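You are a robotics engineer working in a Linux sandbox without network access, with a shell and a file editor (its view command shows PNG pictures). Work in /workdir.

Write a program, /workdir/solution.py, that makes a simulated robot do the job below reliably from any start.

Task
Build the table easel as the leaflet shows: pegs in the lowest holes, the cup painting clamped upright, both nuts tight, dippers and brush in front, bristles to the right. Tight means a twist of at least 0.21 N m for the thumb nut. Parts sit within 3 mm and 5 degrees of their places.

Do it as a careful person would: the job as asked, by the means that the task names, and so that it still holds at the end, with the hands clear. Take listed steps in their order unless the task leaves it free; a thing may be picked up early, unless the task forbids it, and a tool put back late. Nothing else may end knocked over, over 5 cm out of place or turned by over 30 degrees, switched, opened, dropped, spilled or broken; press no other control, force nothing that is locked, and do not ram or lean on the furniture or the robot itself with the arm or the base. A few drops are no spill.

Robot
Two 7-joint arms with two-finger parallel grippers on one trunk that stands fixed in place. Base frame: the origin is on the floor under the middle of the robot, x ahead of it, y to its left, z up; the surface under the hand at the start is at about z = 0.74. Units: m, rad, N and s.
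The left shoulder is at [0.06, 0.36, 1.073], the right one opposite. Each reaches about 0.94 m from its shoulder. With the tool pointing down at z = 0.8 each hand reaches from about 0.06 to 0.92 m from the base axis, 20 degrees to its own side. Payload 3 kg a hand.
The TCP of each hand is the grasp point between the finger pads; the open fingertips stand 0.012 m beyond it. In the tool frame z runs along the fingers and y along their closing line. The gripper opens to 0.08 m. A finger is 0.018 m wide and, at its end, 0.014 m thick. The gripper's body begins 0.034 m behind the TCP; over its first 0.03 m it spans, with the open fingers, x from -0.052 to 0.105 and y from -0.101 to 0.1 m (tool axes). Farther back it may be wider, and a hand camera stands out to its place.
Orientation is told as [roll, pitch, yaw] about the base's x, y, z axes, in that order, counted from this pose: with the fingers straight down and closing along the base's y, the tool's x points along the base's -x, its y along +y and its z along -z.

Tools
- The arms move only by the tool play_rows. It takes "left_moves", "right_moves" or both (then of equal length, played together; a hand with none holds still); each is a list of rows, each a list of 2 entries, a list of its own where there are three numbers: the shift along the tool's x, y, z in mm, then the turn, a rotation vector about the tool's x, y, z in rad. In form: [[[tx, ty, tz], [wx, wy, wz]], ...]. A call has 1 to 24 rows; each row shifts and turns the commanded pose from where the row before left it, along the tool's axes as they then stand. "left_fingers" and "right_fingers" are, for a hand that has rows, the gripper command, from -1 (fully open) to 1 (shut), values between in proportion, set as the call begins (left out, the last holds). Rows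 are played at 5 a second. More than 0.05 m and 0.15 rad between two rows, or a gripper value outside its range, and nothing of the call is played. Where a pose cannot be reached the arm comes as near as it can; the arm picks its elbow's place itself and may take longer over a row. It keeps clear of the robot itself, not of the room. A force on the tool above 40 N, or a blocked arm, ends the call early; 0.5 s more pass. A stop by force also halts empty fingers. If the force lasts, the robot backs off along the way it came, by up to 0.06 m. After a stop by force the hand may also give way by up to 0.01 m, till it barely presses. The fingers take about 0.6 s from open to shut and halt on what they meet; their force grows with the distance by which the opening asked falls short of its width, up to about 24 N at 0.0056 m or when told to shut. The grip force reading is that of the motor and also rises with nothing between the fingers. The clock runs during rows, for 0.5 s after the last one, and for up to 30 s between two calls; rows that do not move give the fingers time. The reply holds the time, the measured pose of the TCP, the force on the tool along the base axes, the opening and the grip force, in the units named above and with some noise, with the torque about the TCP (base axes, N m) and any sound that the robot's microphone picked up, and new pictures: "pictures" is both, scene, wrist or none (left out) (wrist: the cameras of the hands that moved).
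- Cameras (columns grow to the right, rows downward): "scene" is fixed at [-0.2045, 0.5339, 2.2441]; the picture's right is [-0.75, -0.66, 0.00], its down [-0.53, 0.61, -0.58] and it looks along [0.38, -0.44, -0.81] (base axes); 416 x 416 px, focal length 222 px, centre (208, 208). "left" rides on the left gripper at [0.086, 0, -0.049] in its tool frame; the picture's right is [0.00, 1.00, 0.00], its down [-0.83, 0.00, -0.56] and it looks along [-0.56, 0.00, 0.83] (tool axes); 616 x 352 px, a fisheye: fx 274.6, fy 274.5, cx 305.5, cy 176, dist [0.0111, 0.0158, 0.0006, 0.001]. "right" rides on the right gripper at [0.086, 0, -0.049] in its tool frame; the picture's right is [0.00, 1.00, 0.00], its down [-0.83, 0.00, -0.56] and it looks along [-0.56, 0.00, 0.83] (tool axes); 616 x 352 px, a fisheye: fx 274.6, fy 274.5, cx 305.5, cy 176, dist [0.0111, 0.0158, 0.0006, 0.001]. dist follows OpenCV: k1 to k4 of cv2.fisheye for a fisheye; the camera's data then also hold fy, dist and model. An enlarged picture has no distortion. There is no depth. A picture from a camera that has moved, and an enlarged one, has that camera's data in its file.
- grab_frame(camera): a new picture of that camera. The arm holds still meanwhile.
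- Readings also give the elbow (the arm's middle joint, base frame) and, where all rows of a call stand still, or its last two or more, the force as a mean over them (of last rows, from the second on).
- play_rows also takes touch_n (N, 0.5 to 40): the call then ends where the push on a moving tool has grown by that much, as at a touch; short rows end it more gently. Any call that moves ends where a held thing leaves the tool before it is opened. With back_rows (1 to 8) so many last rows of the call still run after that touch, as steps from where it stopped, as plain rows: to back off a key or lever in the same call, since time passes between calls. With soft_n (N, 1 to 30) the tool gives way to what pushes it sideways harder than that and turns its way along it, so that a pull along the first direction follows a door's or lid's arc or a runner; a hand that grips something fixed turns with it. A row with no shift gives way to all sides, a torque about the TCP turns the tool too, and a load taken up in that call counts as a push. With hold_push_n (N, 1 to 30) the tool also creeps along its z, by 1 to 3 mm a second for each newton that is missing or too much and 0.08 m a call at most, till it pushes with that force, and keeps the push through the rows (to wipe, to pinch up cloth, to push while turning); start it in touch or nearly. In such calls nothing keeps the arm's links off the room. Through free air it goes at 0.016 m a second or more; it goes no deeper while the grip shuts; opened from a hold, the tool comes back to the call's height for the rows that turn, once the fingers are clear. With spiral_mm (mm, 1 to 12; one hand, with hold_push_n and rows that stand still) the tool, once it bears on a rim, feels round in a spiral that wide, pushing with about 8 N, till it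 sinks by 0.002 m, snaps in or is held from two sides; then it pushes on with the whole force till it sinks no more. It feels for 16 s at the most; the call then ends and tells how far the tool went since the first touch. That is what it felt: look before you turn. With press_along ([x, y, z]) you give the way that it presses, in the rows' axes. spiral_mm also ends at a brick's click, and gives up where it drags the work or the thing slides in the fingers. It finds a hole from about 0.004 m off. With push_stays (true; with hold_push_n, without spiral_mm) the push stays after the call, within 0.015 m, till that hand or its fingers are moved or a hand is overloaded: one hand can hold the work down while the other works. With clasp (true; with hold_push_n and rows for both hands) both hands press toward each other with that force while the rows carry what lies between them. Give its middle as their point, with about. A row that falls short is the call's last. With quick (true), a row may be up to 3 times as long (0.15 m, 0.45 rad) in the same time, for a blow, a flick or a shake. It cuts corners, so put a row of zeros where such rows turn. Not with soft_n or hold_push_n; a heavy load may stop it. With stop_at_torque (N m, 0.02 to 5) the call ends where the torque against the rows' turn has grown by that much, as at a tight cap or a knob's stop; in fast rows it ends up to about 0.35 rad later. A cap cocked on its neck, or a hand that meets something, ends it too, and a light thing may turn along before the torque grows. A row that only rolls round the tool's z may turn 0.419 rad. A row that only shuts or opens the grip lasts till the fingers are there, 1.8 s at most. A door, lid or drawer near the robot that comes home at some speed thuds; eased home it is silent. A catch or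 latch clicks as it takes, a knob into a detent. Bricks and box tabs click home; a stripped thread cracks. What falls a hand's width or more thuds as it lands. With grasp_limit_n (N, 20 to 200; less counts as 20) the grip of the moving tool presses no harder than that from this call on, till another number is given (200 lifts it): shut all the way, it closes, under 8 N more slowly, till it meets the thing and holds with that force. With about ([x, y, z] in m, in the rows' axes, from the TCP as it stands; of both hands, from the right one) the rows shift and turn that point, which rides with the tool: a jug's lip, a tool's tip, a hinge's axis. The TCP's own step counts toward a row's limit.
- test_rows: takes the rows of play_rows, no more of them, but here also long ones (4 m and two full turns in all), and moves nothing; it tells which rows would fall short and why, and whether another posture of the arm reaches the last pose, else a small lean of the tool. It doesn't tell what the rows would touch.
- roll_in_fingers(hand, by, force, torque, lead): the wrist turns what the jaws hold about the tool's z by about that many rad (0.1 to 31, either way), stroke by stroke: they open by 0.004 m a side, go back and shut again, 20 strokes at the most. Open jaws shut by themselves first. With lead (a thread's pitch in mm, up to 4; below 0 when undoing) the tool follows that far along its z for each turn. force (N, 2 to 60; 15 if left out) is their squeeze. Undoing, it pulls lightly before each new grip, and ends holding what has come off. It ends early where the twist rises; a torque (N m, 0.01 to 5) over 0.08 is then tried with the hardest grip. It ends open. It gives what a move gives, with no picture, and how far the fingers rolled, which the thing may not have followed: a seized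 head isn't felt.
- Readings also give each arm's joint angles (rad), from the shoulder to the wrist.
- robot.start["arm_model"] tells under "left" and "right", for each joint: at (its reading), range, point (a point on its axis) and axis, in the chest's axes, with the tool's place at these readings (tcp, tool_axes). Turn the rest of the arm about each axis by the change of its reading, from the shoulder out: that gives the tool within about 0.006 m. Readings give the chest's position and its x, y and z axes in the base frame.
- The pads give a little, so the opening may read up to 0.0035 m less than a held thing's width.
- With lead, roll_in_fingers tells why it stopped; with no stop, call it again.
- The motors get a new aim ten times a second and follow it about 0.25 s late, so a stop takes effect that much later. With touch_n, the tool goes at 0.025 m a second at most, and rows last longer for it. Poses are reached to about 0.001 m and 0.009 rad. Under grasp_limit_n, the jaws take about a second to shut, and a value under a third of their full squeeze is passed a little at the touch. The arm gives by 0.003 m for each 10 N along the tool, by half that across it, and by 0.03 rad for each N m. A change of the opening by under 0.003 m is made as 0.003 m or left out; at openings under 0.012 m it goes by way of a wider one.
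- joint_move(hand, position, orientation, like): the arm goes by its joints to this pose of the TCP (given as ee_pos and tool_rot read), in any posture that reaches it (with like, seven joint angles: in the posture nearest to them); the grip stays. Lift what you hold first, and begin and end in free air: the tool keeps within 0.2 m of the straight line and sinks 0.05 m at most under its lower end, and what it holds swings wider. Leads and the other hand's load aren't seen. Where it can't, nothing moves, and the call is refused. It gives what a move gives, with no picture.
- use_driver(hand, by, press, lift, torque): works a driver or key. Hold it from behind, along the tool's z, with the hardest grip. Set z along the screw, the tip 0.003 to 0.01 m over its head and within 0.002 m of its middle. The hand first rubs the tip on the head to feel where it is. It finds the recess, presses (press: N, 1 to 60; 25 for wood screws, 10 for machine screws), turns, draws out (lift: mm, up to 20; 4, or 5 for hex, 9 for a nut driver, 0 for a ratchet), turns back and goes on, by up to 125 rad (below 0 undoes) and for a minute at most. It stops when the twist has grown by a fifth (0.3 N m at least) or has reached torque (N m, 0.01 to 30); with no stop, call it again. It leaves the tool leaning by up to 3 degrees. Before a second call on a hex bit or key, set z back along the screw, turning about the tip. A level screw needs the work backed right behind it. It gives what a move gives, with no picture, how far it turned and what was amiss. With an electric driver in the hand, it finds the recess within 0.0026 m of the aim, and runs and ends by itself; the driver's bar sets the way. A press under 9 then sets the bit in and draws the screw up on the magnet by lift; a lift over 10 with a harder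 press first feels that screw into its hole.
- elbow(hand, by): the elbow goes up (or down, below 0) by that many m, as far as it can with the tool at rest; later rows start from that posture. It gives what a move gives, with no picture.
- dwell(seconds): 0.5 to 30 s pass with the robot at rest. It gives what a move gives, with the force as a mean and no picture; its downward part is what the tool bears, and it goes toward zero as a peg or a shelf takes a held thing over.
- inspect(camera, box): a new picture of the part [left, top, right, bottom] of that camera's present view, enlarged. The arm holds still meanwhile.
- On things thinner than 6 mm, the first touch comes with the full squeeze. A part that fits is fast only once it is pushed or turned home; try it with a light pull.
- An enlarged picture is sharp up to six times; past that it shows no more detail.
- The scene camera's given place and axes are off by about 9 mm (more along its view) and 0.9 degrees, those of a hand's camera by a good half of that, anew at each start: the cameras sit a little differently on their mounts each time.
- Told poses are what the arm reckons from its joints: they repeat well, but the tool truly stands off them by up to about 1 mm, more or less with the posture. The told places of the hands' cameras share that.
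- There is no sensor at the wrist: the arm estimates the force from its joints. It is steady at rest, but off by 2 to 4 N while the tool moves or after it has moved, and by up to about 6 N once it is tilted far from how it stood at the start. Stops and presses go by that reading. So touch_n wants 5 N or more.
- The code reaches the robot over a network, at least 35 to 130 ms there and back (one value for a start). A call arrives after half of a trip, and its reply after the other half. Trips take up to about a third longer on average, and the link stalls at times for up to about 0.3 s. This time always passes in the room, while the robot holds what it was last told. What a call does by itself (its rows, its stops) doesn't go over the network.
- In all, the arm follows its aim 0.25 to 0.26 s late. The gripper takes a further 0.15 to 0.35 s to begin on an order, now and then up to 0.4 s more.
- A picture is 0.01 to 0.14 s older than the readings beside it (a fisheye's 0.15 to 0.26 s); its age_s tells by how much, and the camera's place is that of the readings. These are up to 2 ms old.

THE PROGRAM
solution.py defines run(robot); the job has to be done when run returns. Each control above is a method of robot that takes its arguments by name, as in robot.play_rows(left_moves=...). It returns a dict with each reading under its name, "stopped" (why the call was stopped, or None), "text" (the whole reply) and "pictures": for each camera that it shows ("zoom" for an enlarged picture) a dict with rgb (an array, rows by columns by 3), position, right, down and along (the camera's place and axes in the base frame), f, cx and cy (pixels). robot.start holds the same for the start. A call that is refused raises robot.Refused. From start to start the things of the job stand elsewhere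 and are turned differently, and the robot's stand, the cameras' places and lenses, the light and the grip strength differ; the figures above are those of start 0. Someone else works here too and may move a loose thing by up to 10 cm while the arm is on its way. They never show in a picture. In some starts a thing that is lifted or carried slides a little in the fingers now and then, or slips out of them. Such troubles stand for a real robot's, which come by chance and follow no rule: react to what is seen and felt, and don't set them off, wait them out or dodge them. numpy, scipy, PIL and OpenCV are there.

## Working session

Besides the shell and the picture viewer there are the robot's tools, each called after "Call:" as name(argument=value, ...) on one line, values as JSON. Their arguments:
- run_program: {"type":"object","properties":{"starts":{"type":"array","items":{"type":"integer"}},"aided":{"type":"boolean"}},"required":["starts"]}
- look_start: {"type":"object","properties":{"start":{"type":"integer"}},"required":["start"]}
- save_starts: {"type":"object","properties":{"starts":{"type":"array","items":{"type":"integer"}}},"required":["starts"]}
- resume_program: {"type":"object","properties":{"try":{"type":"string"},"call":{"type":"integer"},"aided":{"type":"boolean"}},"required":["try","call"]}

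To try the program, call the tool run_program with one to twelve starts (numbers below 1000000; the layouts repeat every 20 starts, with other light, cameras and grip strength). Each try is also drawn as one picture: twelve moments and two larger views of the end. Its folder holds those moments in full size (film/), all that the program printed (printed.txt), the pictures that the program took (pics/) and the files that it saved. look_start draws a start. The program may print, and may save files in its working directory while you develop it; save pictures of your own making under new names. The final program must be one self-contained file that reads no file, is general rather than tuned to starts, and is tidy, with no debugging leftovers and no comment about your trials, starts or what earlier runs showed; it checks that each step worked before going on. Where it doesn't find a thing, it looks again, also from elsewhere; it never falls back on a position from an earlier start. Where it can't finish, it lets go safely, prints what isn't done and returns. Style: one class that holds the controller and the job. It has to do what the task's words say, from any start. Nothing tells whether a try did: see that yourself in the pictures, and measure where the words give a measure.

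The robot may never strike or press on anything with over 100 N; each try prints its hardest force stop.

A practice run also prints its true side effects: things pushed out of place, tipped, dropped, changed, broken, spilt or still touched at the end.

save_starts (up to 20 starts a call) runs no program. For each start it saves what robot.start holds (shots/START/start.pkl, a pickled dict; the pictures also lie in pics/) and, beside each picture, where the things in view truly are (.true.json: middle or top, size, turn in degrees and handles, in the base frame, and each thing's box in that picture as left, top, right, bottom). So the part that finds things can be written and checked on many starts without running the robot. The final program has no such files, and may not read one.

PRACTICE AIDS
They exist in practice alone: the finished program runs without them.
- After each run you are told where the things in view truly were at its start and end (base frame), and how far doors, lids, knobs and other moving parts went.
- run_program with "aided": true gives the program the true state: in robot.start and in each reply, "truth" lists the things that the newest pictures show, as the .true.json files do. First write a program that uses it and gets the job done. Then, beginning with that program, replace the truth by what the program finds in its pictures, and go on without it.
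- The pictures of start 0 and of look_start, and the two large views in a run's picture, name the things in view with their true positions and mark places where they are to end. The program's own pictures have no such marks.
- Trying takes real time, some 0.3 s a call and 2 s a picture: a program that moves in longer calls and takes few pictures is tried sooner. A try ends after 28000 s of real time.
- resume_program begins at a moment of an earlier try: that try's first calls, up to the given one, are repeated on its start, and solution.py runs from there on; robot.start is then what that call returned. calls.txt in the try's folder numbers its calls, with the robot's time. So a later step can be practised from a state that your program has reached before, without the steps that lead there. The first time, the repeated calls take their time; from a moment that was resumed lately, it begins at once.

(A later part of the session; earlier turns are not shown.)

```bash
cd /workdir; cat src/60_plan.py; cat src/37_kinds.py
```

```text
    # ------------------------------------------------------------ choosing a grip

    def effort(self, hand, runs, opening, fixed):
        """The cost of each run of tool poses: infinite where it is out of reach or has no room."""
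        arm, length = self.arms[hand], runs.shape[1]
        worst = strain(arm, runs.reshape(-1, 4, 4)).reshape(-1, length).max(1)
        cost, reached = np.full(len(runs), np.inf), worst <= 1
        if reached.any():
            tools = runs[reached].reshape(-1, 4, 4)
            room = np.minimum(clearance(arm_solids(arm, tools), fixed, 14),
                              5 * clearance(solids(tools, finger_blocks(opening)), fixed, 3)).reshape(-1, length).min(1)
            cost[reached] = np.where(room > 2, 6 * worst[reached] ** 2 + (14 - room) ** 2 / 12, np.inf)
        return cost + np.abs(twist(arm, runs[:, 0]) + arm.middle) / 200

    def taking(self, hand, name, grip, fixed):
        """The cost of taking a part with a grip, the tool's pose for it, and the like turn of the part that it holds."""
        sort = self.parts[name].kind
        askew = np.array([shift(z=grip.depth) @ spin(X, lean) @ shift(z=-grip.depth) for lean in sort.leans])
        tools = ((self.place(name) @ sort.alike @ grip.pose)[:, None] @ askew).reshape(-1, 4, 4)
        runs = np.stack([tools, tools @ shift(z=-25), tools @ shift(z=-HOVER), moved(tools, self.way_out(name))], 1)
        cost = self.effort(hand, runs, grip.opening, fixed) + np.tile(np.abs(sort.leans) / 2, len(sort.alike))
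        for missed in self.missed:
            cost += 10 * (np.linalg.norm((tools - missed)[:, :3, 3], axis=1) < 8)
        return cost.min(), tools[np.argmin(cost)], sort.alike[np.argmin(cost) // len(askew)]

    def giving(self, hand, name, grip, target, fixed):
        """The cost of setting a part at a target with a grip, and which of its like turns is best for that."""
        alike, goal = self.parts[name].kind.alike, self.seat(target) @ target.short
        tools, away = goal @ alike @ grip.pose, goal[:3, :3] @ (target.entry + 25 * unit(target.entry))
        runs = np.stack([moved(tools, share * away) for share in (0, 0.25, 0.5, 1)], 1)
        cost = self.effort(hand, runs, grip.opening, fixed)
        return cost.min(), alike[np.argmin(cost)]

    def way_out(self, name):
        """The shift that frees a part from its seat or its holder, or lifts it."""
        part, place = self.parts[name], self.place(name)
        if part.base in self.parts:
            return place[:3, :3] @ (part.short[:3, 3] + part.entry + 10 * unit(part.entry))
        if part.holder is not None and np.linalg.norm((place - self.tray @ part.holder)[:3, 3]) < 8:
            return place[:3, :3] @ part.kind.draw
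        return 30 * Z

    def plan(self, name, target, without=()):
        """The best hand and grip to take a part from where it is to a target, or None."""
        fixed = {hand: self.surroundings(hand, [name, *without]) for hand in HANDS}
        best = Record(cost=np.inf)
        for hand, grip in itertools.product(HANDS, sorted(self.parts[name].kind.grips, key=lambda grip: grip.cost)):
            if grip.cost < best.cost:
                cost, tool, like = self.taking(hand, name, grip, fixed[hand])
                if grip.cost + cost < best.cost:
                    more, turn = self.giving(hand, name, grip, target, fixed[hand])
                    if grip.cost + cost + more < best.cost:
                        best = Record(cost=grip.cost + cost + more, name=name, target=target, hand=hand, grip=grip,
                                      tool=tool, like=like, turn=turn, attempts=0)
        return best if best.cost < np.inf else None

    def seat(self, target):
        """Where a part belongs, from where the parts that are to carry it now are."""
        if len(target.on) < 2:
            return self.base_pose(target.on[0] if target.on else None) @ target.seat
        feet, tops = (np.array([carry(self.place(post), height * Z) for post in target.on]) for height in (0, 215))
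        up = unit(tops.mean(0) - feet.mean(0))
        return frames([feet.mean(0)], [unit(np.cross(tops[1] - tops[0], up))], [up])[0] @ target.seat

    @contextlib.contextmanager
    def supposing(self):
        """Places that are set within it are forgotten afterwards."""
        kept = [(part, part.pose, part.base) for part in self.parts.values()]
        yield
        for part, pose, base in kept:
            part.pose, part.base = pose, base

    def movable_after(self, name):
        """The parts of later steps that can be set aside."""
        names = list(self.parts)
        return [other for other in names[names.index(name) + 1:] if self.parts[other].holder is None]

    def rehearse(self):
        """The cost of the rest of the job."""
        total = 0.0
        with self.supposing():
            for name, part in self.parts.items():
                if part.stage != 'done':
                    plan = self.plan(name, part)
                    if not plan:
                        total, plan = total + 25, self.plan(name, part, self.movable_after(name))
                    total += plan.cost if plan else 25 if part.holder is None else 200
                    self.set_place(name, self.seat(part), None)
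        return total

    def room_at(self, name, places):
        """How far a part would be from the holders and the other parts at each of the places on the mat."""
        others = [*self.bodies([name])[:-1], (self.tray, TRAY.blocks[1:])]
        return clearance(solids(np.array(places), self.parts[name].kind.model.blocks),
                         np.vstack([solids(*body)[0] for body in others]), 25)

    def choose_site(self):
        """Chooses the free place on the mat where the arms can build the easel most easily."""
        sites = [self.tray @ shift(-215, y) @ spin(Z, yaw) for y in range(270, 390, 20) for yaw in (0, 15, 30)]
        costs = []
        for site, gap in zip(sites, self.room_at('foot', sites)):
            self.parts['foot'].seat = site
            costs.append(self.rehearse() + (25 - gap) / 3 if gap > 5 else np.inf)
        if min(costs) == np.inf:
            raise RuntimeError('there is no room to build the easel')
        self.parts['foot'].seat = sites[np.argmin(costs)]

    def free_spots(self, name):
        """Targets on the mat where a part can be laid down the way it lies now, the nearest first."""
        sort, foot = self.parts[name].kind, self.parts['foot']
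        rest = rest_of(sort, self.place(name))
        yaws = range(0, 360 // likes_of(sort, rest), 30)
        spots = [self.tray @ shift(x, y) @ spin(Z, yaw) @ rest
                 for x, y, yaw in itertools.product(range(-260, -20, 40), range(-110, 720, 40), yaws)]
        spots = [spot for spot in spots if within(carry(inverse(self.tray) @ spot, corners(sort.model.bounds)),
                                                  TRAY.blocks[0] + [[-10, -10, 0], [10, 10, 300]]).all()]
        with self.supposing():
            if foot.stage != 'done':
                self.set_place('foot', foot.seat, None)
            room = self.room_at(name, spots)
        spots = [spot for spot, gap in zip(spots, np.minimum(room, self.room_at(name, spots))) if gap > 24]
        spots.sort(key=lambda spot: np.linalg.norm((spot - self.place(name))[:3, 3]))
        return [target((), spot, 10 * spot[2, :3], slack=15) for spot in spots]

    def in_the_way(self, name):
        """The fewest parts that would have to go for a part to be brought to its seat; none if that would not help."""
        part, others = self.parts[name], self.movable_after(name)
        if not self.plan(name, part, others):
            return set()
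        needed = set(others)
        for other in others:
            if self.plan(name, part, needed - {other}):
                needed.remove(other)
        return needed

    def detour(self, name):
        """A plan to set the part, or one that is in its way, down elsewhere so that it can be put in its seat from there."""
        part, in_the_way = self.parts[name], self.in_the_way(name)
        for other in [*sorted(in_the_way), name]:
            spots, plans = self.free_spots(other), []
            for spot in spots[::len(spots) // 150 * 6 + 1]:
                plan = len(plans) < 12 and self.plan(other, spot)
                if plan:
                    with self.supposing():
                        self.set_place(other, spot.seat, None)
                        if self.plan(name, part, () if other == name else in_the_way - {other}):
                            plans.append((plan.cost + self.rehearse(), plan))
            if plans:
                return min(plans, key=lambda item: item[0])[1]
        part.lost = True
        raise RuntimeError(f'no hand can bring the {name} to its seat')


# ---------------------------------------------------------------- how each part is handled

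def grips(points, width, yaws, pitches, depth=0.0, gaps=(6,), cost=0.0, rolls=(0,), sink=0.0):
    """Tool poses in a part's axes; of each list the first is liked best. depth: how far beyond the TCP the point lies;
    gaps: the play of each open finger; sink: how much deeper to go so that the fingertips surely touch the ground."""
    return [Record(pose=shift(*point) @ spin(Z, yaw) @ spin(X, roll) @ spin(Y, -pitch) @ DOWN @ shift(z=-depth),
                   width=width, opening=width + 2 * gap, depth=depth, sink=sink,
                   cost=cost + abs(pitch - pitches[0]) / 10 + abs(roll - rolls[0]) / 10 + gaps[0] - gap
                   + np.linalg.norm(np.subtract(point, points[0])) / 20)
            for point, yaw, pitch, roll, gap in itertools.product(points, yaws, pitches, rolls, gaps)]


def bar_grips(width, heights):
    return [grip for height in heights for grip in
            grips([(0, y, height) for y in (0, 15, -15, 28, -28)], width, (90, -90), (0, 10, -10, 20, -20),
                  gaps=(6, 3), cost=height - heights[0])]


def turns(axis, step):
    return [spin(axis, degrees) for degrees in range(0, 360, step)]


def pair(x, y, z):
    return [(x, y, z), (x, -y, z)]


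def lying(model, turn):
    """The pose in which a part, so turned, lies on a level with its middle over the origin."""
    points = carry(turn, np.vstack([corners(block) for block in model.blocks]))
    return shift(*-(points.min(0) + points.max(0))[:2] / 2, -points[:, 2].min()) @ turn


def kind(model, holds, joints, alike=(np.eye(4),), rests=(np.eye(4),), draw=20 * Z, leans=(0,), **seating):
    """joints: the points where it meets what carries it; alike: turns that leave it the same;
    rests: the turns in which it can lie on a level, the usual one first; draw: its way out of its holder;
    leans: by how many degrees the fingers may be askew when they take it; seating: see target."""
    return Record(model=model, grips=holds, joints=np.array(joints, float), alike=np.array(alike), draw=draw, leans=leans,
                  rests=[lying(model, turn) for turn in rests], seating=seating)


def rest_of(sort, place):
    return max(sort.rests, key=lambda rest: rest[2, :3] @ place[2, :3])


def likes_of(sort, rest):
    """In how many headings a part that lies so looks the same."""
    return np.isclose((rest @ sort.alike @ inverse(rest))[:, 2, 2], 1).sum()


# Grips that cost 15 suit a part that has fallen; those that cost 30 only serve to lay it down more handily.
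ACROSS = (90, -90, 70, -70, 110, -110)

KINDS = {
    'foot': kind(FOOT, grips([(-30, 0, 21)], 47, (0, 180), (0, 10, -10, 20, -20), gaps=(7,))
                 + grips([(19.5, 40, 17), (19.5, -40, 17)], 63, (90, -90), (0, 10, -10, 20, -20), cost=3),
                 pair(35, 100, 31), press=12, slack=15),
    'upright': kind(UPRIGHT, grips([(0, 0, 200)], 24, (0,), (45, 40, 50, 35, 55), gaps=(8,))
                    + grips([(0, 0, 185)], 24, (0,), (50, 45, 55, 60), depth=11, gaps=(7, 3), cost=15)
                    + grips([(0, 0, 185)], 16, (90,), (50, 45, 55, 40, 60), depth=7, gaps=(7, 3), cost=15)
                    + grips([(0, 0, z) for z in (110, 70, 160, 25)], 24, (0,), ACROSS, depth=7.5, gaps=(7, 3), cost=30)
                    + grips([(0, 0, z) for z in (110, 70, 160, 25)], 16, (90,), ACROSS, depth=7.5, gaps=(7, 3), cost=30),
                    pair(-8, 12, 0) + pair(8, 12, 0), turns(Z, 180), [spin(X, 90) @ spin(Z, 90), spin(X, 90)],
                    draw=36 * Z, press=26, slack=12),
    'peg': kind(PEG, grips([(-20, 0, 0), (-18, 0, 0)], 14, (0,), (23, 21, 25), depth=6)
                + grips([(-18, 0, 0), (-20, 0, 0)], 14, (0,), (23, 21, 25), depth=9.3, gaps=(6, 3), cost=15)
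                + grips([(-9, 0, 0), (-15, 0, 0)], 14, (0, 180), (0, 20, -20), depth=9.3, gaps=(6, 3), cost=30)
                + grips([(1, 0, 0)], 38, (90, -90), (0, 20, -20), depth=9.3, gaps=(5, 3), cost=30),
                pair(18, 3, 0), turns(X, 5), draw=-23 * X, short=shift(5) @ spin(Y, -3) @ shift(-14.5), press=0),
    'ledge': kind(LEDGE, bar_grips(54, (16, 25.5)), pair(11, 100, 0), slack=6),
    'painting': kind(PAINTING, grips([(0, y, 111) for y in (0, 15, -15, 30, -30)], 4, (90, -90),
                                     (0, 10, -10, 20, -20), depth=2, gaps=(12,)),
                     pair(0, 88, 0), rests=[spin(Y, 90)], draw=32 * Z, leans=range(-20, 21, 4),
                     short=spin(Y, -1), slack=6),
    'clamp': kind(CLAMP, bar_grips(49, (15, 25)), pair(8.5, 100, 0), slack=8),
    'rail': kind(RAIL, bar_grips(24, (14.5, 18)), pair(0, 100, 0), turns(Z, 180), slack=6),
    'washer': kind(WASHER, grips([(0, 0, 1.5)], 22, (0,), (10, 0, 20, 30), depth=8)
                   + grips([(0, 0, 1.5)], 22, (0,), (0,), depth=11.1, gaps=(6, 3), cost=15, sink=1.5),
                   [(0, 0, 0)], turns(Z, 15), short=shift(z=6), press=0, slack=5),
    'nut': kind(NUT, grips([(0, 0, 11)], 28, (0,), (0,), depth=5)
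                + grips([(0, 0, 11)], 28, (0,), (15, 25, 35, 45), depth=7, gaps=(6, 3), cost=2)
                + grips([(0, 0, 11)], 28, (0,), (-45, -25, *ACROSS), depth=7, gaps=(6, 3), cost=30),
                [(0, 0, 0)], turns(Z, 15), turns(X, 45)[:3], short=shift(z=6)),
    'dipper': kind(DIPPER, grips([(0, 0, 25)], 36, (0,), (20, 15, 25, 30, 45), depth=5, gaps=(5, 3))
                   + grips([(0, 0, 15)], 36, (0,), ACROSS, depth=5, gaps=(5, 3), cost=30)
                   + grips([(0, 0, 15)], 30, (0, 180), (0,), depth=5, gaps=(5, 3), cost=30, rolls=(90, -90)),
                   pair(-13, 13, 0) + pair(13, 13, 0), turns(Z, 15), turns(X, 90)[:2], slack=5),
    'brush': kind(BRUSH, grips([(0, y, 0) for y in (-5, 10, -20)], 9, (90, -90), (0,), depth=7, gaps=(5,),
                               rolls=(0, 24, -24, 27, -27))
                  + grips([(0, y, 0) for y in (-5, 10, -20)], 9, (90, -90), (0,), depth=8.3, cost=15, sink=1),
                  [(0, 72, 0), (0, -45, 0), (0, -110, 0)]),
}


def target(on, seat, entry, short=np.eye(4), press=7.0, slack=3.0):
    """on: the parts that are to carry a thing; seat: its place on them; short: where it is let go, counted from there;
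    entry: from that to where it first meets them; press: the force that seats it; slack: how far short it may stop."""
    return Record(on=on, seat=seat, entry=entry, short=short, press=press, slack=slack)


def step(name, on, seat, entry, holder=None, loose=None):
    """holder: the part's place in a holder of the tray; loose: roughly where on the tray to search for it."""
    sort = KINDS[name.split()[-1]]
    return Record(name=name, kind=sort, holder=holder, loose=loose, **vars(target(on, shift(*seat), entry, **sort.seating)))


UPRIGHTS = ('right upright', 'left upright')
LEAFLET = [
    step('foot', (), (0, 0, 0), 10 * Z, loose=(-150, 280)),
    step('right upright', ('foot',), (35, -100, 4), 26 * Z, holder=shift(-10, 560, 4)),
    step('left upright', ('foot',), (35, 100, 4), 26 * Z, holder=shift(-10, 660, 4)),
    step('right peg', ('right upright',), (-8, 0, 45), -10.5 * X, holder=shift(-84, 100, 16) @ spin(Y, -3)),
    step('left peg', ('left upright',), (-8, 0, 45), -10.5 * X, holder=shift(-84, 40, 16) @ spin(Y, -3)),
    step('ledge', UPRIGHTS, (-11, 0, 52), 191 * Z, loose=(-220, 590)),
    step('painting', ('ledge',), (-6, 0, 4), 18 * Z, holder=shift(0, 0, 0)),
    step('clamp', UPRIGHTS, (-8.5, 0, 178), 65 * Z, loose=(-150, 590)),
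    step('rail', UPRIGHTS, (0, 0, 215), 28 * Z, loose=(-100, 590)),
    step('right washer', ('right upright',), (0, 0, 227), 10 * Z, holder=shift(-85, -30, 10)),
    step('left washer', ('left upright',), (0, 0, 227), 10 * Z, holder=shift(-85, -90, 10)),
    step('right nut', ('right upright',), (0, 0, 230), 7 * Z, loose=(-170, 70)),
    step('left nut', ('left upright',), (0, 0, 230), 7 * Z, loose=(-170, 70)),
    step('right dipper', ('foot',), (-30, -40, 6), 12 * Z, loose=(-170, -60)),
    step('left dipper', ('foot',), (-30, 40, 6), 12 * Z, loose=(-170, -60)),
    step('brush', ('foot',), (-67, 0, 38), 5 * Z, holder=shift(-250, 10, 16.5)),
]
ROOM_BLOCKS = np.array([box(-420, 600, -700, 1300, -60, -11), box(60, 600, 100, 1000, -11, 130),
                        box(100, 600, 350, 1000, 0, 330), box(-1000, 600, 900, 1000, -60, 900)])
```

```bash
cd /workdir; cat src/50_builder.py
```

```text
# ---------------------------------------------------------------- the job

MAT_HEIGHT, TABLE_HEIGHT = 752.0, 740.0
HOVER = 55.0
NUT_TORQUES = (0.28, 0.23)
TRIES = 8
PECKS = [(0, 0), (1.3, 0), (-1.3, 0), (0, 1.3), (0, -1.3)]
CAMERA_DOUBT, MODEL_DOUBT = spread(0.8, 0.2), spread(0.1, 0.05)
STILL = [[0, 0, 0], [0, 0, 0]]


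class EaselBuilder:
    """Finds the kit with the hand cameras and builds the easel in the leaflet's order.
    Whatever goes wrong in a step is raised as RuntimeError, and the step is tried afresh."""

    def __init__(self, robot):
        self.robot = robot
        self.readings = dict(robot.start)
        self.arms = {hand: self.describe_arm(hand) for hand in HANDS}
        self.parts = {item.name: Record(**vars(item), pose=None, base=None, stage='loose', lost=False, plan=None,
                                        taken_from=None, doubted=False, rolled=0.0) for item in LEAFLET}
        self.tray = None
        self.last_eye, self.shunned, self.missed = None, [], []

    def describe_arm(self, hand):
        model, picture = self.readings['arm_model'][hand], self.readings['pictures'][hand]
        sense = -np.sign(np.dot(model['axis'][6], model['tool_axes'][2]))
        points = 1000 * np.add(model['point'], self.readings['chest position'])
        shoulder = points[1]
        return Record(points=points, axes=unit(np.array(model['axis'])), joints=np.array(model['at']), sense=sense,
                      first=self.told(hand), shoulder=shoulder, middle=sense * np.degrees(np.mean(model['range'][6])),
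                      lens=inverse(self.told(hand)) @ self.told_camera(picture), picture=picture,
                      park=frame(shoulder * (1, 1.12, 1) + (350, 0, 50)) @ DOWN,
                      aim=self.told(hand), lens_error=np.eye(4), tilt=np.eye(3), held=None)

    # ------------------------------------------------------------ readings and plain moves

    def call(self, control, **arguments):
        try:
            reply = getattr(self.robot, control)(**arguments)
        except self.robot.Refused as refusal:
            raise RuntimeError(f'{control} was refused: {refusal}') from refusal
        self.readings.update(reply)
        for hand, arm in self.arms.items():
            if arm.held:
                self.check_grip(hand)
        return reply

    def told(self, hand):
        turn = Rotation.from_euler('xyz', self.readings[f'{hand}_tool_rot']).as_matrix()
        return frame(1000 * np.array(self.readings[f'{hand}_ee_pos']), turn) @ DOWN

    @staticmethod
    def told_camera(picture):
        axes = Rotation.from_matrix(np.c_[picture['right'], picture['down'], picture['along']])
        return frame(1000 * np.array(picture['position']), axes.as_matrix())

    def tool(self, hand):
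        told = self.told(hand)
        return frame(told[:3, 3], self.arms[hand].tilt @ told[:3, :3])

    def opening(self, hand):
        return 1000 * self.readings[f'{hand}_width']

    def force(self, hand):
        return np.array(self.readings[f'{hand}_contact_force'])

    def play(self, hand, legs, **options):
        """Moves through legs of (pose, longest step); tells why it was stopped, or None."""
        arm = self.arms[hand]
        legs = [(frame(pose[:3, 3], arm.tilt.T @ pose[:3, :3]), stride) for pose, stride in legs]
        rows = rows_through(arm.aim, legs)
        for first in range(0, len(rows), 24):
            stopped = self.call('play_rows', **{f'{hand}_moves': rows[first:first + 24]}, **options)['stopped']
            if stopped:
                arm.aim = self.told(hand)
                return stopped
        arm.aim = legs[-1][0]
        return None

    def move(self, hand, poses, stride=45.0, **options):
        """A move on which nothing should be met."""
        self.arrive(hand, poses[-1], self.play(hand, [(pose, stride) for pose in (*poses, poses[-1])], **options))

    def slide(self, hand, legs, **options):
        """Like play, but by legs of (shift from where the tool truly stands, longest step)."""
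        arm = self.arms[hand]
        start = frame(arm.aim[:3, 3], arm.tilt @ arm.aim[:3, :3])
        return self.play(hand, [(moved(start, by), stride) for by, stride in legs], **options)

    def arrive(self, hand, goal, stopped):
        short = np.linalg.norm((self.tool(hand) - goal)[:3, 3])
        if stopped or short > 1.5:
            self.arms[hand].aim = self.told(hand)
        if stopped or short > 6:
            raise RuntimeError(f'the {hand} hand did not get there ({stopped or "it fell short"})')

    @staticmethod
    def fingers(hand, opening):
        return {f'{hand}_fingers': float(np.clip(1 - 2 * opening / OPEN, -1, 1))}

    def set_fingers(self, hand, opening):
        self.call('play_rows', **{f'{hand}_moves': [STILL]}, **self.fingers(hand, opening))

    # ------------------------------------------------------------ where things are

    def base_pose(self, base):
        return np.eye(4) if base is None else self.tool(base) if base in HANDS else self.place(base)

    def place(self, name):
        return self.base_pose(self.parts[name].base) @ self.parts[name].pose

    def set_place(self, name, pose, base):
        """base: the hand or the part that it moves with, or None."""
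        self.parts[name].base, self.parts[name].pose = base, inverse(self.base_pose(base)) @ pose

    def bodies(self, without=()):
        """Pose and blocks of the tray and of every part whose place is known."""
        known = [(self.place(name), part.kind.model.blocks) for name, part in self.parts.items()
                 if part.pose is not None and name not in without]
        return known + ([] if self.tray is None else [(self.tray, TRAY.blocks)])

    def hand_bodies(self, hand):
        tool = self.tool(hand)
        return [(tool, HAND_BLOCKS), (tool, finger_blocks(self.opening(hand))), (tool @ CAMERA_MOUNT, 1.3 * CAMERA_BLOCKS)]

    def obstacles(self, without=()):
        room = (shift(900, -300, MAT_HEIGHT) if self.tray is None else self.tray, ROOM_BLOCKS)
        return np.vstack([solids(*body)[0] for body in [room, *self.bodies(without)]])

    def arm_room(self, hand, tool=None, margin=20):
        """The room that an arm takes with its tool at a pose; if none is given, once it has made way."""
        arm = self.arms[hand]
        tools = (tool if tool is not None else self.tool(hand) if arm.held else arm.park)[None]
        return np.vstack([arm_solids(arm, tools, margin)[0], solids(tools, finger_blocks(self.opening(hand)), margin / 2)[0]])

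    def surroundings(self, hand, names):
        """What a hand has to keep clear of while it works on these parts."""
        return np.vstack([self.obstacles(names), self.arm_room(OTHER[hand])])

    # ------------------------------------------------------------ finding a way

    def free_room(self, hand, tools, fixed):
        """The least gap of the arm, its fingers and its load at each of the tool poses."""
        arm = self.arms[hand]
        moving = [arm_solids(arm, tools), solids(tools, finger_blocks(self.opening(hand) if arm.held else OPEN))]
        if arm.held:
            part = self.parts[arm.held]
            moving.append(solids(tools @ part.pose, part.kind.model.blocks))
        return clearance(np.hstack(moving), fixed)

    def ways(self, hand, goal):
        """Poses to pass, and chains of their numbers from the tool (0) to the goal (1), the shortest first.
        A chain's first and last legs are straight, the others go by the joints."""
        arm, poses, chains = self.arms[hand], [self.tool(hand), goal], [(0, 0, 1, 1)]
        for height in range(820, 1400, 50):
            first = len(poses)
            poses += [moved(pose, max(height - pose[2, 3], 0) * Z + pull * unit((arm.shoulder - pose[:3, 3]) * (1, 1, 0)))
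                      for pose in (poses[0], goal) for pull in (0, 70, 160)]
            poses.append(moved(arm.park, (height - arm.park[2, 3]) * Z))
            for up, down in itertools.product((0, first, first + 1, first + 2), (1, first + 3, first + 4, first + 5)):
                chains += [(0, up, down, 1), (0, up, first + 6, down, 1)]
        poses = np.array(poses)
        return poses, sorted(set(chains), key=lambda chain: 25 * len(set(chain)) + np.linalg.norm(
            np.diff(poses[list(chain), :3, 3], axis=0), axis=1).sum())

    def route(self, hand, goal):
        """The poses and joint angles of the shortest free chain to the goal, or None."""
        arm, other = self.arms[hand], OTHER[hand]
        fixed = np.vstack([self.obstacles([arm.held]), self.arm_room(other, self.tool(other))])
        poses, chains = self.ways(hand, goal)
        joints, room = joints_for(arm, poses), self.free_room(hand, poses, fixed)
        most_strain = max(1.05, strain(arm, poses[:2]).max() + 0.05)
        usable = (strain(arm, poses) < most_strain) & ((room > 10) | (np.arange(len(poses)) < 2))

        @functools.cache
        def spare(start, end, straight):
            """The least room on a leg; near the ends of the way it need be no more than there."""
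            if straight:
                tools = glide(poses[start], poses[end], 12)
            else:
                tools = forward(arm, glide(joints[start], joints[end], 0.03))[0]
                if tools[:, 2, 3].min() < min(poses[[start, end], 2, 3]) - 30:
                    return 0.0
            if strain(arm, tools).max() > most_strain:
                return 0.0
            from_ends = np.linalg.norm(tools[:, None, :3, 3] - poses[:2, :3, 3], axis=2)
            gaps = self.free_room(hand, tools, fixed)
            return np.where(gaps < (room[:2] - 1 + from_ends / 8).min(1), gaps, np.maximum(gaps, 25)).min()

        for wanted, chain in itertools.product((25, 10), chains):
            if usable[list(chain)].all() and all(spare(*leg, k in (0, len(chain) - 2)) >= wanted
                                                 for k, leg in enumerate(zip(chain, chain[1:])) if leg[0] != leg[1]):
                return poses[list(chain)], joints[list(chain)]
        return None

    def follow(self, hand, poses, joints):
        arm = self.arms[hand]
        if not np.allclose(poses[0], poses[1]):
            self.move(hand, [poses[1]], 30)
        for pose, angles in zip(poses[2:-1], joints[2:-1]):
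            turn = Rotation.from_matrix(arm.tilt.T @ (pose @ DOWN)[:3, :3]).as_euler('xyz')
            reply = self.call('joint_move', hand=hand, position=list(pose[:3, 3] / 1000), orientation=list(turn),
                              like=list(angles))
            arm.aim = self.told(hand)
            self.arrive(hand, pose, reply['stopped'])
        if not np.allclose(poses[-2], poses[-1]):
            self.move(hand, [poses[-1]], 30)

    def travel(self, hand, goal):
        """Goes to a pose through free air; the other hand makes way if it has to."""
        other = OTHER[hand]
        near = self.free_room(hand, goal[None], self.arm_room(other, self.tool(other)))[0] < 10
        way = None if near and not self.arms[other].held else self.route(hand, goal)
        if way is None and not self.arms[other].held and not self.parked(other):
            aside = self.route(other, self.arms[other].park)
            if aside:
                self.follow(other, *aside)
            way = self.route(hand, goal)
        if way is None:
            raise RuntimeError(f'no free way for the {hand} hand')
        self.follow(hand, *way)
        if not self.arms[hand].held and self.opening(hand) < OPEN - 4:
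            self.set_fingers(hand, OPEN)

    def parked(self, hand):
        return np.linalg.norm((self.tool(hand) - self.arms[hand].park)[:3, 3]) < 20

    # ------------------------------------------------------------ looking

    def view_of(self, hand, picture):
        arm, tool = self.arms[hand], self.tool(hand)
        mount = inverse(self.told(hand)) @ self.told_camera(picture)
        image = cv2.GaussianBlur(np.sqrt(np.asarray(picture['rgb'], np.float32) / 255), (0, 0), 0.7)
        return Record(by=hand, image=image, camera=tool @ mount @ arm.lens_error, f=picture['f'], dist=picture.get('dist'),
                      centre=np.array([picture['cx'], picture['cy']]) - 0.5, grain=0.015,
                      hand=(tool, finger_blocks(self.opening(hand)) + [[-2], [2]]),
                      other=self.hand_bodies(OTHER[hand]))

    def snap(self, hand, points=None):
        """A picture; given points, one that is enlarged round them."""
        if points is not None:
            whole = self.view_of(hand, self.arms[hand].picture)
            lens = self.tool(hand) @ self.arms[hand].lens @ self.arms[hand].lens_error
            pixels, size = project(whole, carry(inverse(lens), points)), np.array(whole.image.shape[1::-1])
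            low, high = np.clip([pixels.min(0), pixels.max(0)], 0, size)
            half = np.minimum(np.maximum((high - low) / 2 + 8, 50), size / 2)
            if half.max() < 220:
                middle = np.clip((low + high) / 2, half, size - half)
                reply = self.call('inspect', camera=hand, box=[int(edge) for edge in (*(middle - half), *(middle + half))])
                return coarser(self.view_of(hand, reply['pictures']['zoom']), points.mean(0))
        return self.view_of(hand, self.call('grab_frame', camera=hand)['pictures'][hand])

    def sees(self, hand, points):
        arm = self.arms[hand]
        whole = self.view_of(hand, arm.picture)
        return in_picture(whole, project(whole, carry(inverse(self.tool(hand) @ arm.lens), points))).all()

    def viewpoints(self, hand, points, distances, elevations, without=(), room=20):
        """Reachable, free tool poses whose camera is aimed at the points, and the share of them that each sees."""
        arm, middle = self.arms[hand], points.mean(0)
        tools = np.array([frame(middle) @ spin(Z, yaw) @ spin(Y, elevation) @ frame(turn=np.c_[Y, Z, X])
                          @ shift(z=-distance) @ inverse(arm.lens)
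                          for yaw, elevation, distance in itertools.product(range(0, 360, 15), elevations, distances)])
        tools = tools[strain(arm, tools) < 0.8]
        tools = tools[self.free_room(hand, tools, self.surroundings(hand, [arm.held])) >= room]
        screens = self.bodies(without)
        if self.arms[OTHER[hand]].held:
            screens += self.hand_bodies(OTHER[hand])
        eyes = np.repeat((tools @ arm.lens)[:, :3, 3], len(points), 0)
        targets = np.tile(points, (len(tools), 1))
        blocked = np.any([hidden(carry(inverse(pose), targets), carry(inverse(pose), eyes), blocks)
                          for pose, blocks in screens], 0)
        return tools, 1 - blocked.reshape(len(tools), len(points)).mean(1)

    def look(self, points, distances, elevations, without=(), margin=0.0, doubt=9 * np.eye(3), unlike=()):
        """Takes a free hand to where its camera sees the points well, and so that least of the doubt about them is left."""
        middle, choices = points.mean(0), []
        for hand in (hand for hand in HANDS if not self.arms[hand].held):
            arm = self.arms[hand]
            tools, seen = self.viewpoints(hand, points, distances, elevations, without)
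            eyes = (tools @ arm.lens)[:, :3, 3]
            cost = (10 * (1 - seen) + 4 * np.log(np.trace(left_after(doubt, eyes, middle), axis1=1, axis2=2))
                    + strain(arm, tools) + np.abs(twist(arm, tools) - twist(arm, self.tool(hand)[None])) / 120
                    + np.linalg.norm((tools - self.tool(hand))[:, :3, 3], axis=1) / 400)
            for eye in [view.camera[:3, 3] for view in unlike] + self.shunned:
                cost += 8 * (unit(middle - eyes) @ unit(middle - eye) > 0.95)
            choices += zip(cost, itertools.repeat(hand), tools)
        for _, hand, tool in sorted(choices, key=lambda choice: choice[0])[:16:3]:
            with contextlib.suppress(RuntimeError):
                self.travel(hand, tool)
                self.last_eye = (tool @ self.arms[hand].lens)[:3, 3]
                return self.snap(hand, around(points, margin))
        raise RuntimeError('there is no place to look from')

    def extent(self, name, margin=0.0):
        return carry(self.place(name), corners(self.parts[name].kind.model.bounds + [[-margin], [margin]]))

    def observe(self, names, doubt, view):
        """Corrects the places of parts from a view, which is allowed a small error of its own.
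        doubt: their joint covariance. Gives the parts that were seen and the doubt that is left."""
        places, seen = [self.place(name) for name in names], set()
        information = np.linalg.inv(block_diag(doubt, CAMERA_DOUBT))
        evidence = np.zeros(len(information))
        for i, (name, place) in enumerate(zip(names, places)):
            own = slice(6 * i, 6 * i + 6)
            found = fit(self.parts[name].kind.model, place, [view], doubt[own, own] + spread(1.2, 0.4),
                        view.other + self.bodies([name]))
            if found.share < 0.53:
                continue
            seen.add(name)
            camera = inverse(place) @ view.camera
            size = np.linalg.norm(found.points.std(0))
            depth = np.r_[(0.003 + 0.25 / size) * (camera[:3, 3] - found.points.mean(0)), 0, 0, 0]
            blur = np.linalg.inv(9 * np.eye(6) + found.information @ (np.outer(depth, depth) + MODEL_DOUBT))
            link = np.zeros((6, len(information)))
            link[:, own], link[:, -6:] = np.eye(6), adjoint(camera)
            information += link.T @ blur @ found.information @ link
            evidence += link.T @ blur @ found.evidence
        doubt = np.linalg.inv(information)
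        for name, place, change in zip(names, places, (doubt @ evidence).reshape(-1, 6)):
            self.set_place(name, place @ nudge(change), self.parts[name].base)
        return seen, doubt[:-6, :-6]

    def detect(self, model, rests, yaws, view, centre, reach, doubt, cover=()):
        """The best fit of a model anywhere within reach of centre."""
        guesses = [guess for rest in rests for guess in search(model, rest, yaws, view, centre, reach)]
        return sorted((fit(model, guess, [view], doubt, cover) for guess in guesses), key=lambda found: -found.score)

    # ------------------------------------------------------------ getting to know the place

    def calibrate(self, hand):
        """Finds how the camera sits on the hand, and the hand's tilt, from views of the foot."""
        arm, foot, sights = self.arms[hand], self.parts['foot'], []
        if foot.lost:
            self.seek('foot')
        foot.lost = True
        tools, _ = self.viewpoints(hand, self.extent('foot'), (290,), (35, 50, 65, 80), ['foot'], room=40)
        chosen = [int(np.argmin(np.linalg.norm(tools - self.tool(hand), axis=(1, 2))))]
        while len(chosen) < 6:
            apart = np.linalg.norm(tools[:, None, :3, :3] - tools[chosen, :3, :3], axis=(2, 3))
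            chosen.append(int(np.argmax(apart.min(1))))
        tools = tools[chosen]
        order = np.argsort(twist(arm, tools) * np.sign(arm.middle))
        for tool in tools[order[::-1]]:
            self.travel(hand, tool)
            view = self.snap(hand, self.extent('foot', 15))
            found = fit(FOOT, self.place('foot'), [view], spread(10, 1.5), view.other)
            if found.share > 0.62:
                sights.append((self.told(hand), inverse(view.camera) @ found.pose))
        if len(sights) < 5:
            raise RuntimeError(f'the {hand} camera did not see the foot often enough')
        rough = levelled(self.place('foot'), MAT_HEIGHT)
        usual = np.r_[sizes(6, 0.8), sizes((30, 30, 1.5), (0.05, 0.05, 5)), np.full(3, 0.007)]

        def misfit(errors):
            tilt = Rotation.from_rotvec(errors[12:]).as_matrix()
            return np.hstack([as_six(inverse(rough @ nudge(errors[6:12])) @ frame(told[:3, 3], tilt @ told[:3, :3])
                                     @ arm.lens @ nudge(errors[:6]) @ sight) / sizes(0.3, 0.08)
                              for told, sight in sights] + [errors / usual])

        solution = least_squares(misfit, np.zeros(15), x_scale=usual, loss='soft_l1', f_scale=2)
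        if np.abs(solution.fun[:-15]).max() > 8:
            raise RuntimeError(f'the views of the {hand} camera disagree')
        arm.lens_error, arm.tilt = nudge(solution.x[:6]), Rotation.from_rotvec(solution.x[12:]).as_matrix()
        self.set_place('foot', rough @ nudge(solution.x[6:12]), None)
        foot.lost = False

    def find_tray(self, view):
        best = self.detect(TRAY, [shift(z=MAT_HEIGHT)], range(-15, 16), view, np.array([870.0, -280, 0]),
                           (130, 220), spread(8, 1.5))[0]
        if best.share > 0.55:
            self.set_tray(best.pose)
        return best.share > 0.55

    def set_tray(self, pose):
        self.tray = levelled(pose, MAT_HEIGHT)
        for name, part in self.parts.items():
            if part.holder is not None:
                self.set_place(name, self.tray @ part.holder, None)

    def taken(self, name, place, view):
        """Whether another part is known to be where the view seems to show this one."""
        eye, middle = view.camera[:3, 3], carry(place, [self.parts[name].kind.model.bounds.mean(0)])
        others = self.bodies(['foot'] + [other for other, part in self.parts.items() if name in (other, part.base)])[:-1]
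        return any(hidden(carry(inverse(pose), middle + 15 * unit(middle - eye)), carry(inverse(pose), eye), blocks)[0]
                   for pose, blocks in others)

    def settled(self, name, place):
        """A part lies level unless it is tipped over the edge of the mat."""
        sort, on_tray = self.parts[name].kind, inverse(self.tray) @ place
        rest, over_mat = rest_of(sort, place), TRAY.blocks[0] + [[0, 0, -300], [0, 0, 300]]
        if within(carry(on_tray, around(sort.model.bounds.mean(0)[None], 6)), over_mat).all():
            return levelled(place @ inverse(rest), MAT_HEIGHT) @ rest
        if within(carry(on_tray, sort.model.edges[:, 0]), over_mat).any():
            return place
        return levelled(place @ inverse(rest), TABLE_HEIGHT) @ rest

    def likeliest(self, name, view, centre, reach):
        """The best fit in a view of a part that lies on the mat, on the table or across the mat's edge.
        One that has been in the hand may also lie on its side or on another part."""
        sort, fallen, finds = self.parts[name].kind, bool(self.parts[name].plan), [Record(score=0.0)]
        tipped = [shift(z=MAT_HEIGHT - 2) @ spin(Y, tip) for tip in (-20, -10, 10, 20)]
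        levels = [[shift(z=MAT_HEIGHT)], [shift(z=TABLE_HEIGHT), *tipped]] + fallen * [[shift(z=MAT_HEIGHT + 16)]]
        for grounds, rest in itertools.product(levels, sort.rests if fallen else sort.rests[:1]):
            likes = likes_of(sort, rest)
            if likes < 3:
                yaws, doubt = range(0, 360 // likes, 3), spread((5, 5, 3), (8, 3, 2), inverse(rest))
            else:
                yaws, doubt, grounds = [0], spread((2, 2, 1.5), 1), grounds[:1]
            more = self.detect(sort.model, [ground @ rest for ground in grounds], yaws, view, centre, reach, doubt, view.other)
            if likes == 1:
                more += [fit(sort.model, found.pose @ inverse(rest) @ spin(Z, 180) @ rest, [view], doubt, view.other)
                         for found in more[:2]]
            finds += [found for found in more if not self.taken(name, found.pose, view)]
            if any(found.score > 0.7 for found in finds):
                break
        return max(finds, key=lambda found: found.score)

    def find_loose(self, name, view, centre, reach):
        """Searches a view for a part; a doubtful find gets a closer look."""
        part, found = self.parts[name], self.likeliest(name, view, centre, reach)
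        if 0.42 < found.score < 0.66:
            points = carry(found.pose, corners(part.kind.model.bounds))
            view = self.look(points, (240, 320), (50, 65), [name], 30)
            found = self.likeliest(name, view, points.mean(0), 30)
        if found.score > 0.55:
            self.set_place(name, found.pose if part.plan else self.settled(name, found.pose), None)
        return found.score > 0.55

    def pin_down(self, name):
        """Looks at a part from more sides: the one view that found it tells little about its depth."""
        model, place, views = self.parts[name].kind.model, self.place(name), []
        ray = np.r_[unit(carry(inverse(place), self.last_eye) - model.bounds.mean(0)), 0, 0, 0]
        doubt, points = spread(1.5, 3, frame(model.bounds.mean(0))) + 8 ** 2 * np.outer(ray, ray), self.extent(name)
        for _ in range(3):
            views.append(self.look(points, (240, 320), (30, 45, 60), [name], 30, self.gap_doubt([name], doubt, points), views))
            doubt = self.observe([name], doubt, views[-1])[1]
        level = self.settled(name, self.place(name))
        if np.abs(carry(level - self.place(name), corners(model.bounds))[:, 2]).max() < 3.5:
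            self.set_place(name, level, None)

    def scan(self, name, start):
        """Searches the table for a part, patch by patch, beginning round a point."""
        patches = [carry(self.tray, (x, y, 0)) for x in (-270, -90) for y in range(-120, 800, 210)]
        start = np.r_[start[:2], MAT_HEIGHT]
        radius, views = 120 + np.abs(self.parts[name].kind.model.bounds[:, :2]).max(), []
        for centre in [start, start, *sorted(patches, key=lambda patch: np.linalg.norm(patch - start))]:
            area = centre + corners(box(-radius, radius, -radius, radius, 0, 0))
            with contextlib.suppress(RuntimeError):
                views.append(self.look(area, (380,), (65, 75), self.parts, unlike=views[-1:]))
                if self.find_loose(name, views[-1], centre, 130):
                    return
        raise RuntimeError(f'the {name} was not found')

    def find_at(self, name, guess, doubt):
        """Looks whether a part is about where it is guessed to be."""
        model = self.parts[name].kind.model
        view = self.look(carry(guess, corners(model.bounds)), (260, 340), (30, 45, 60), [name], 35)
        found = fit(model, guess, [view], doubt, view.other + self.bodies([name]))
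        if found.score > 0.58:
            self.set_place(name, found.pose, None)
        return found.score > 0.58

    def seek(self, name):
        """Finds a part again: at its seat or in its holder if it was last known near them, or else on the table."""
        part, last = self.parts[name], self.place(name)
        holder = None if part.holder is None else self.tray @ part.holder

        def there(place, doubt):
            return np.linalg.norm((last - place)[:2, 3]) < 40 and self.find_at(name, place, doubt)

        seated = part.on and part.plan and there(self.seat(part), spread(5, 3))
        if not (seated or holder is not None and there(holder, spread((4, 9, 3), 4))
                or name == 'foot' and there(last, spread((12, 12, 1), (0.3, 0.3, 5)))):
            self.scan(name, last[:3, 3])
        if part.plan:
            self.pin_down(name)
        if seated:
            self.set_place(name, self.place(name), 'foot')
        if name != 'foot':
            part.stage = 'set' if seated and self.offset(name) < 3 + np.linalg.norm(part.short[:3, 3]) else 'loose'
        part.lost = False

    def find_all(self, names, view, reach):
        for name in names:
            centre = carry(self.tray, (*self.parts[name].loose, 0))
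            if not self.find_loose(name, view, centre, reach):
                self.scan(name, centre)

    def find_mat_and_foot(self):
        for aside in ((0, 0, 0), (-80, 0, 30), (0, -100, 30), (0, 100, 30)):
            self.move('right', [moved(self.arms['right'].first, aside)])
            if self.find_tray(self.snap('right')):
                return self.find_all(['foot'], self.snap('left'), (200, 260))
        raise RuntimeError('the mat was not found')

    def find_the_rest(self):
        small = self.look(carry(self.tray, corners(box(-285, 35, -130, 150, 0, 0))), (380,), (55, 65), self.parts)
        if not self.find_tray(small):
            raise RuntimeError('the mat was not found again')
        view = self.snap(small.by, carry(self.tray, corners(box(-230, -110, -130, 150, 0, 30))))
        self.find_all(('right nut', 'left nut', 'right dipper', 'left dipper'), view, 110)
        view = self.look(carry(self.tray, corners(box(-360, -40, 430, 800, 0, 0))), (380,), (65, 75), self.parts)
        self.find_all(('ledge', 'clamp', 'rail'), view, 160)
        self.set_tray(fit(TRAY, self.tray, [small, view], spread((2, 2, 0.5), (0.05, 0.05, 0.5))).pose)

    def survey(self):
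        self.persist(self.find_mat_and_foot)
        for hand in ('right', 'left'):
            self.persist(self.calibrate, hand)
        self.persist(self.find_the_rest)
#MORE#


def run(robot):
    EaselBuilder(robot).run()
```

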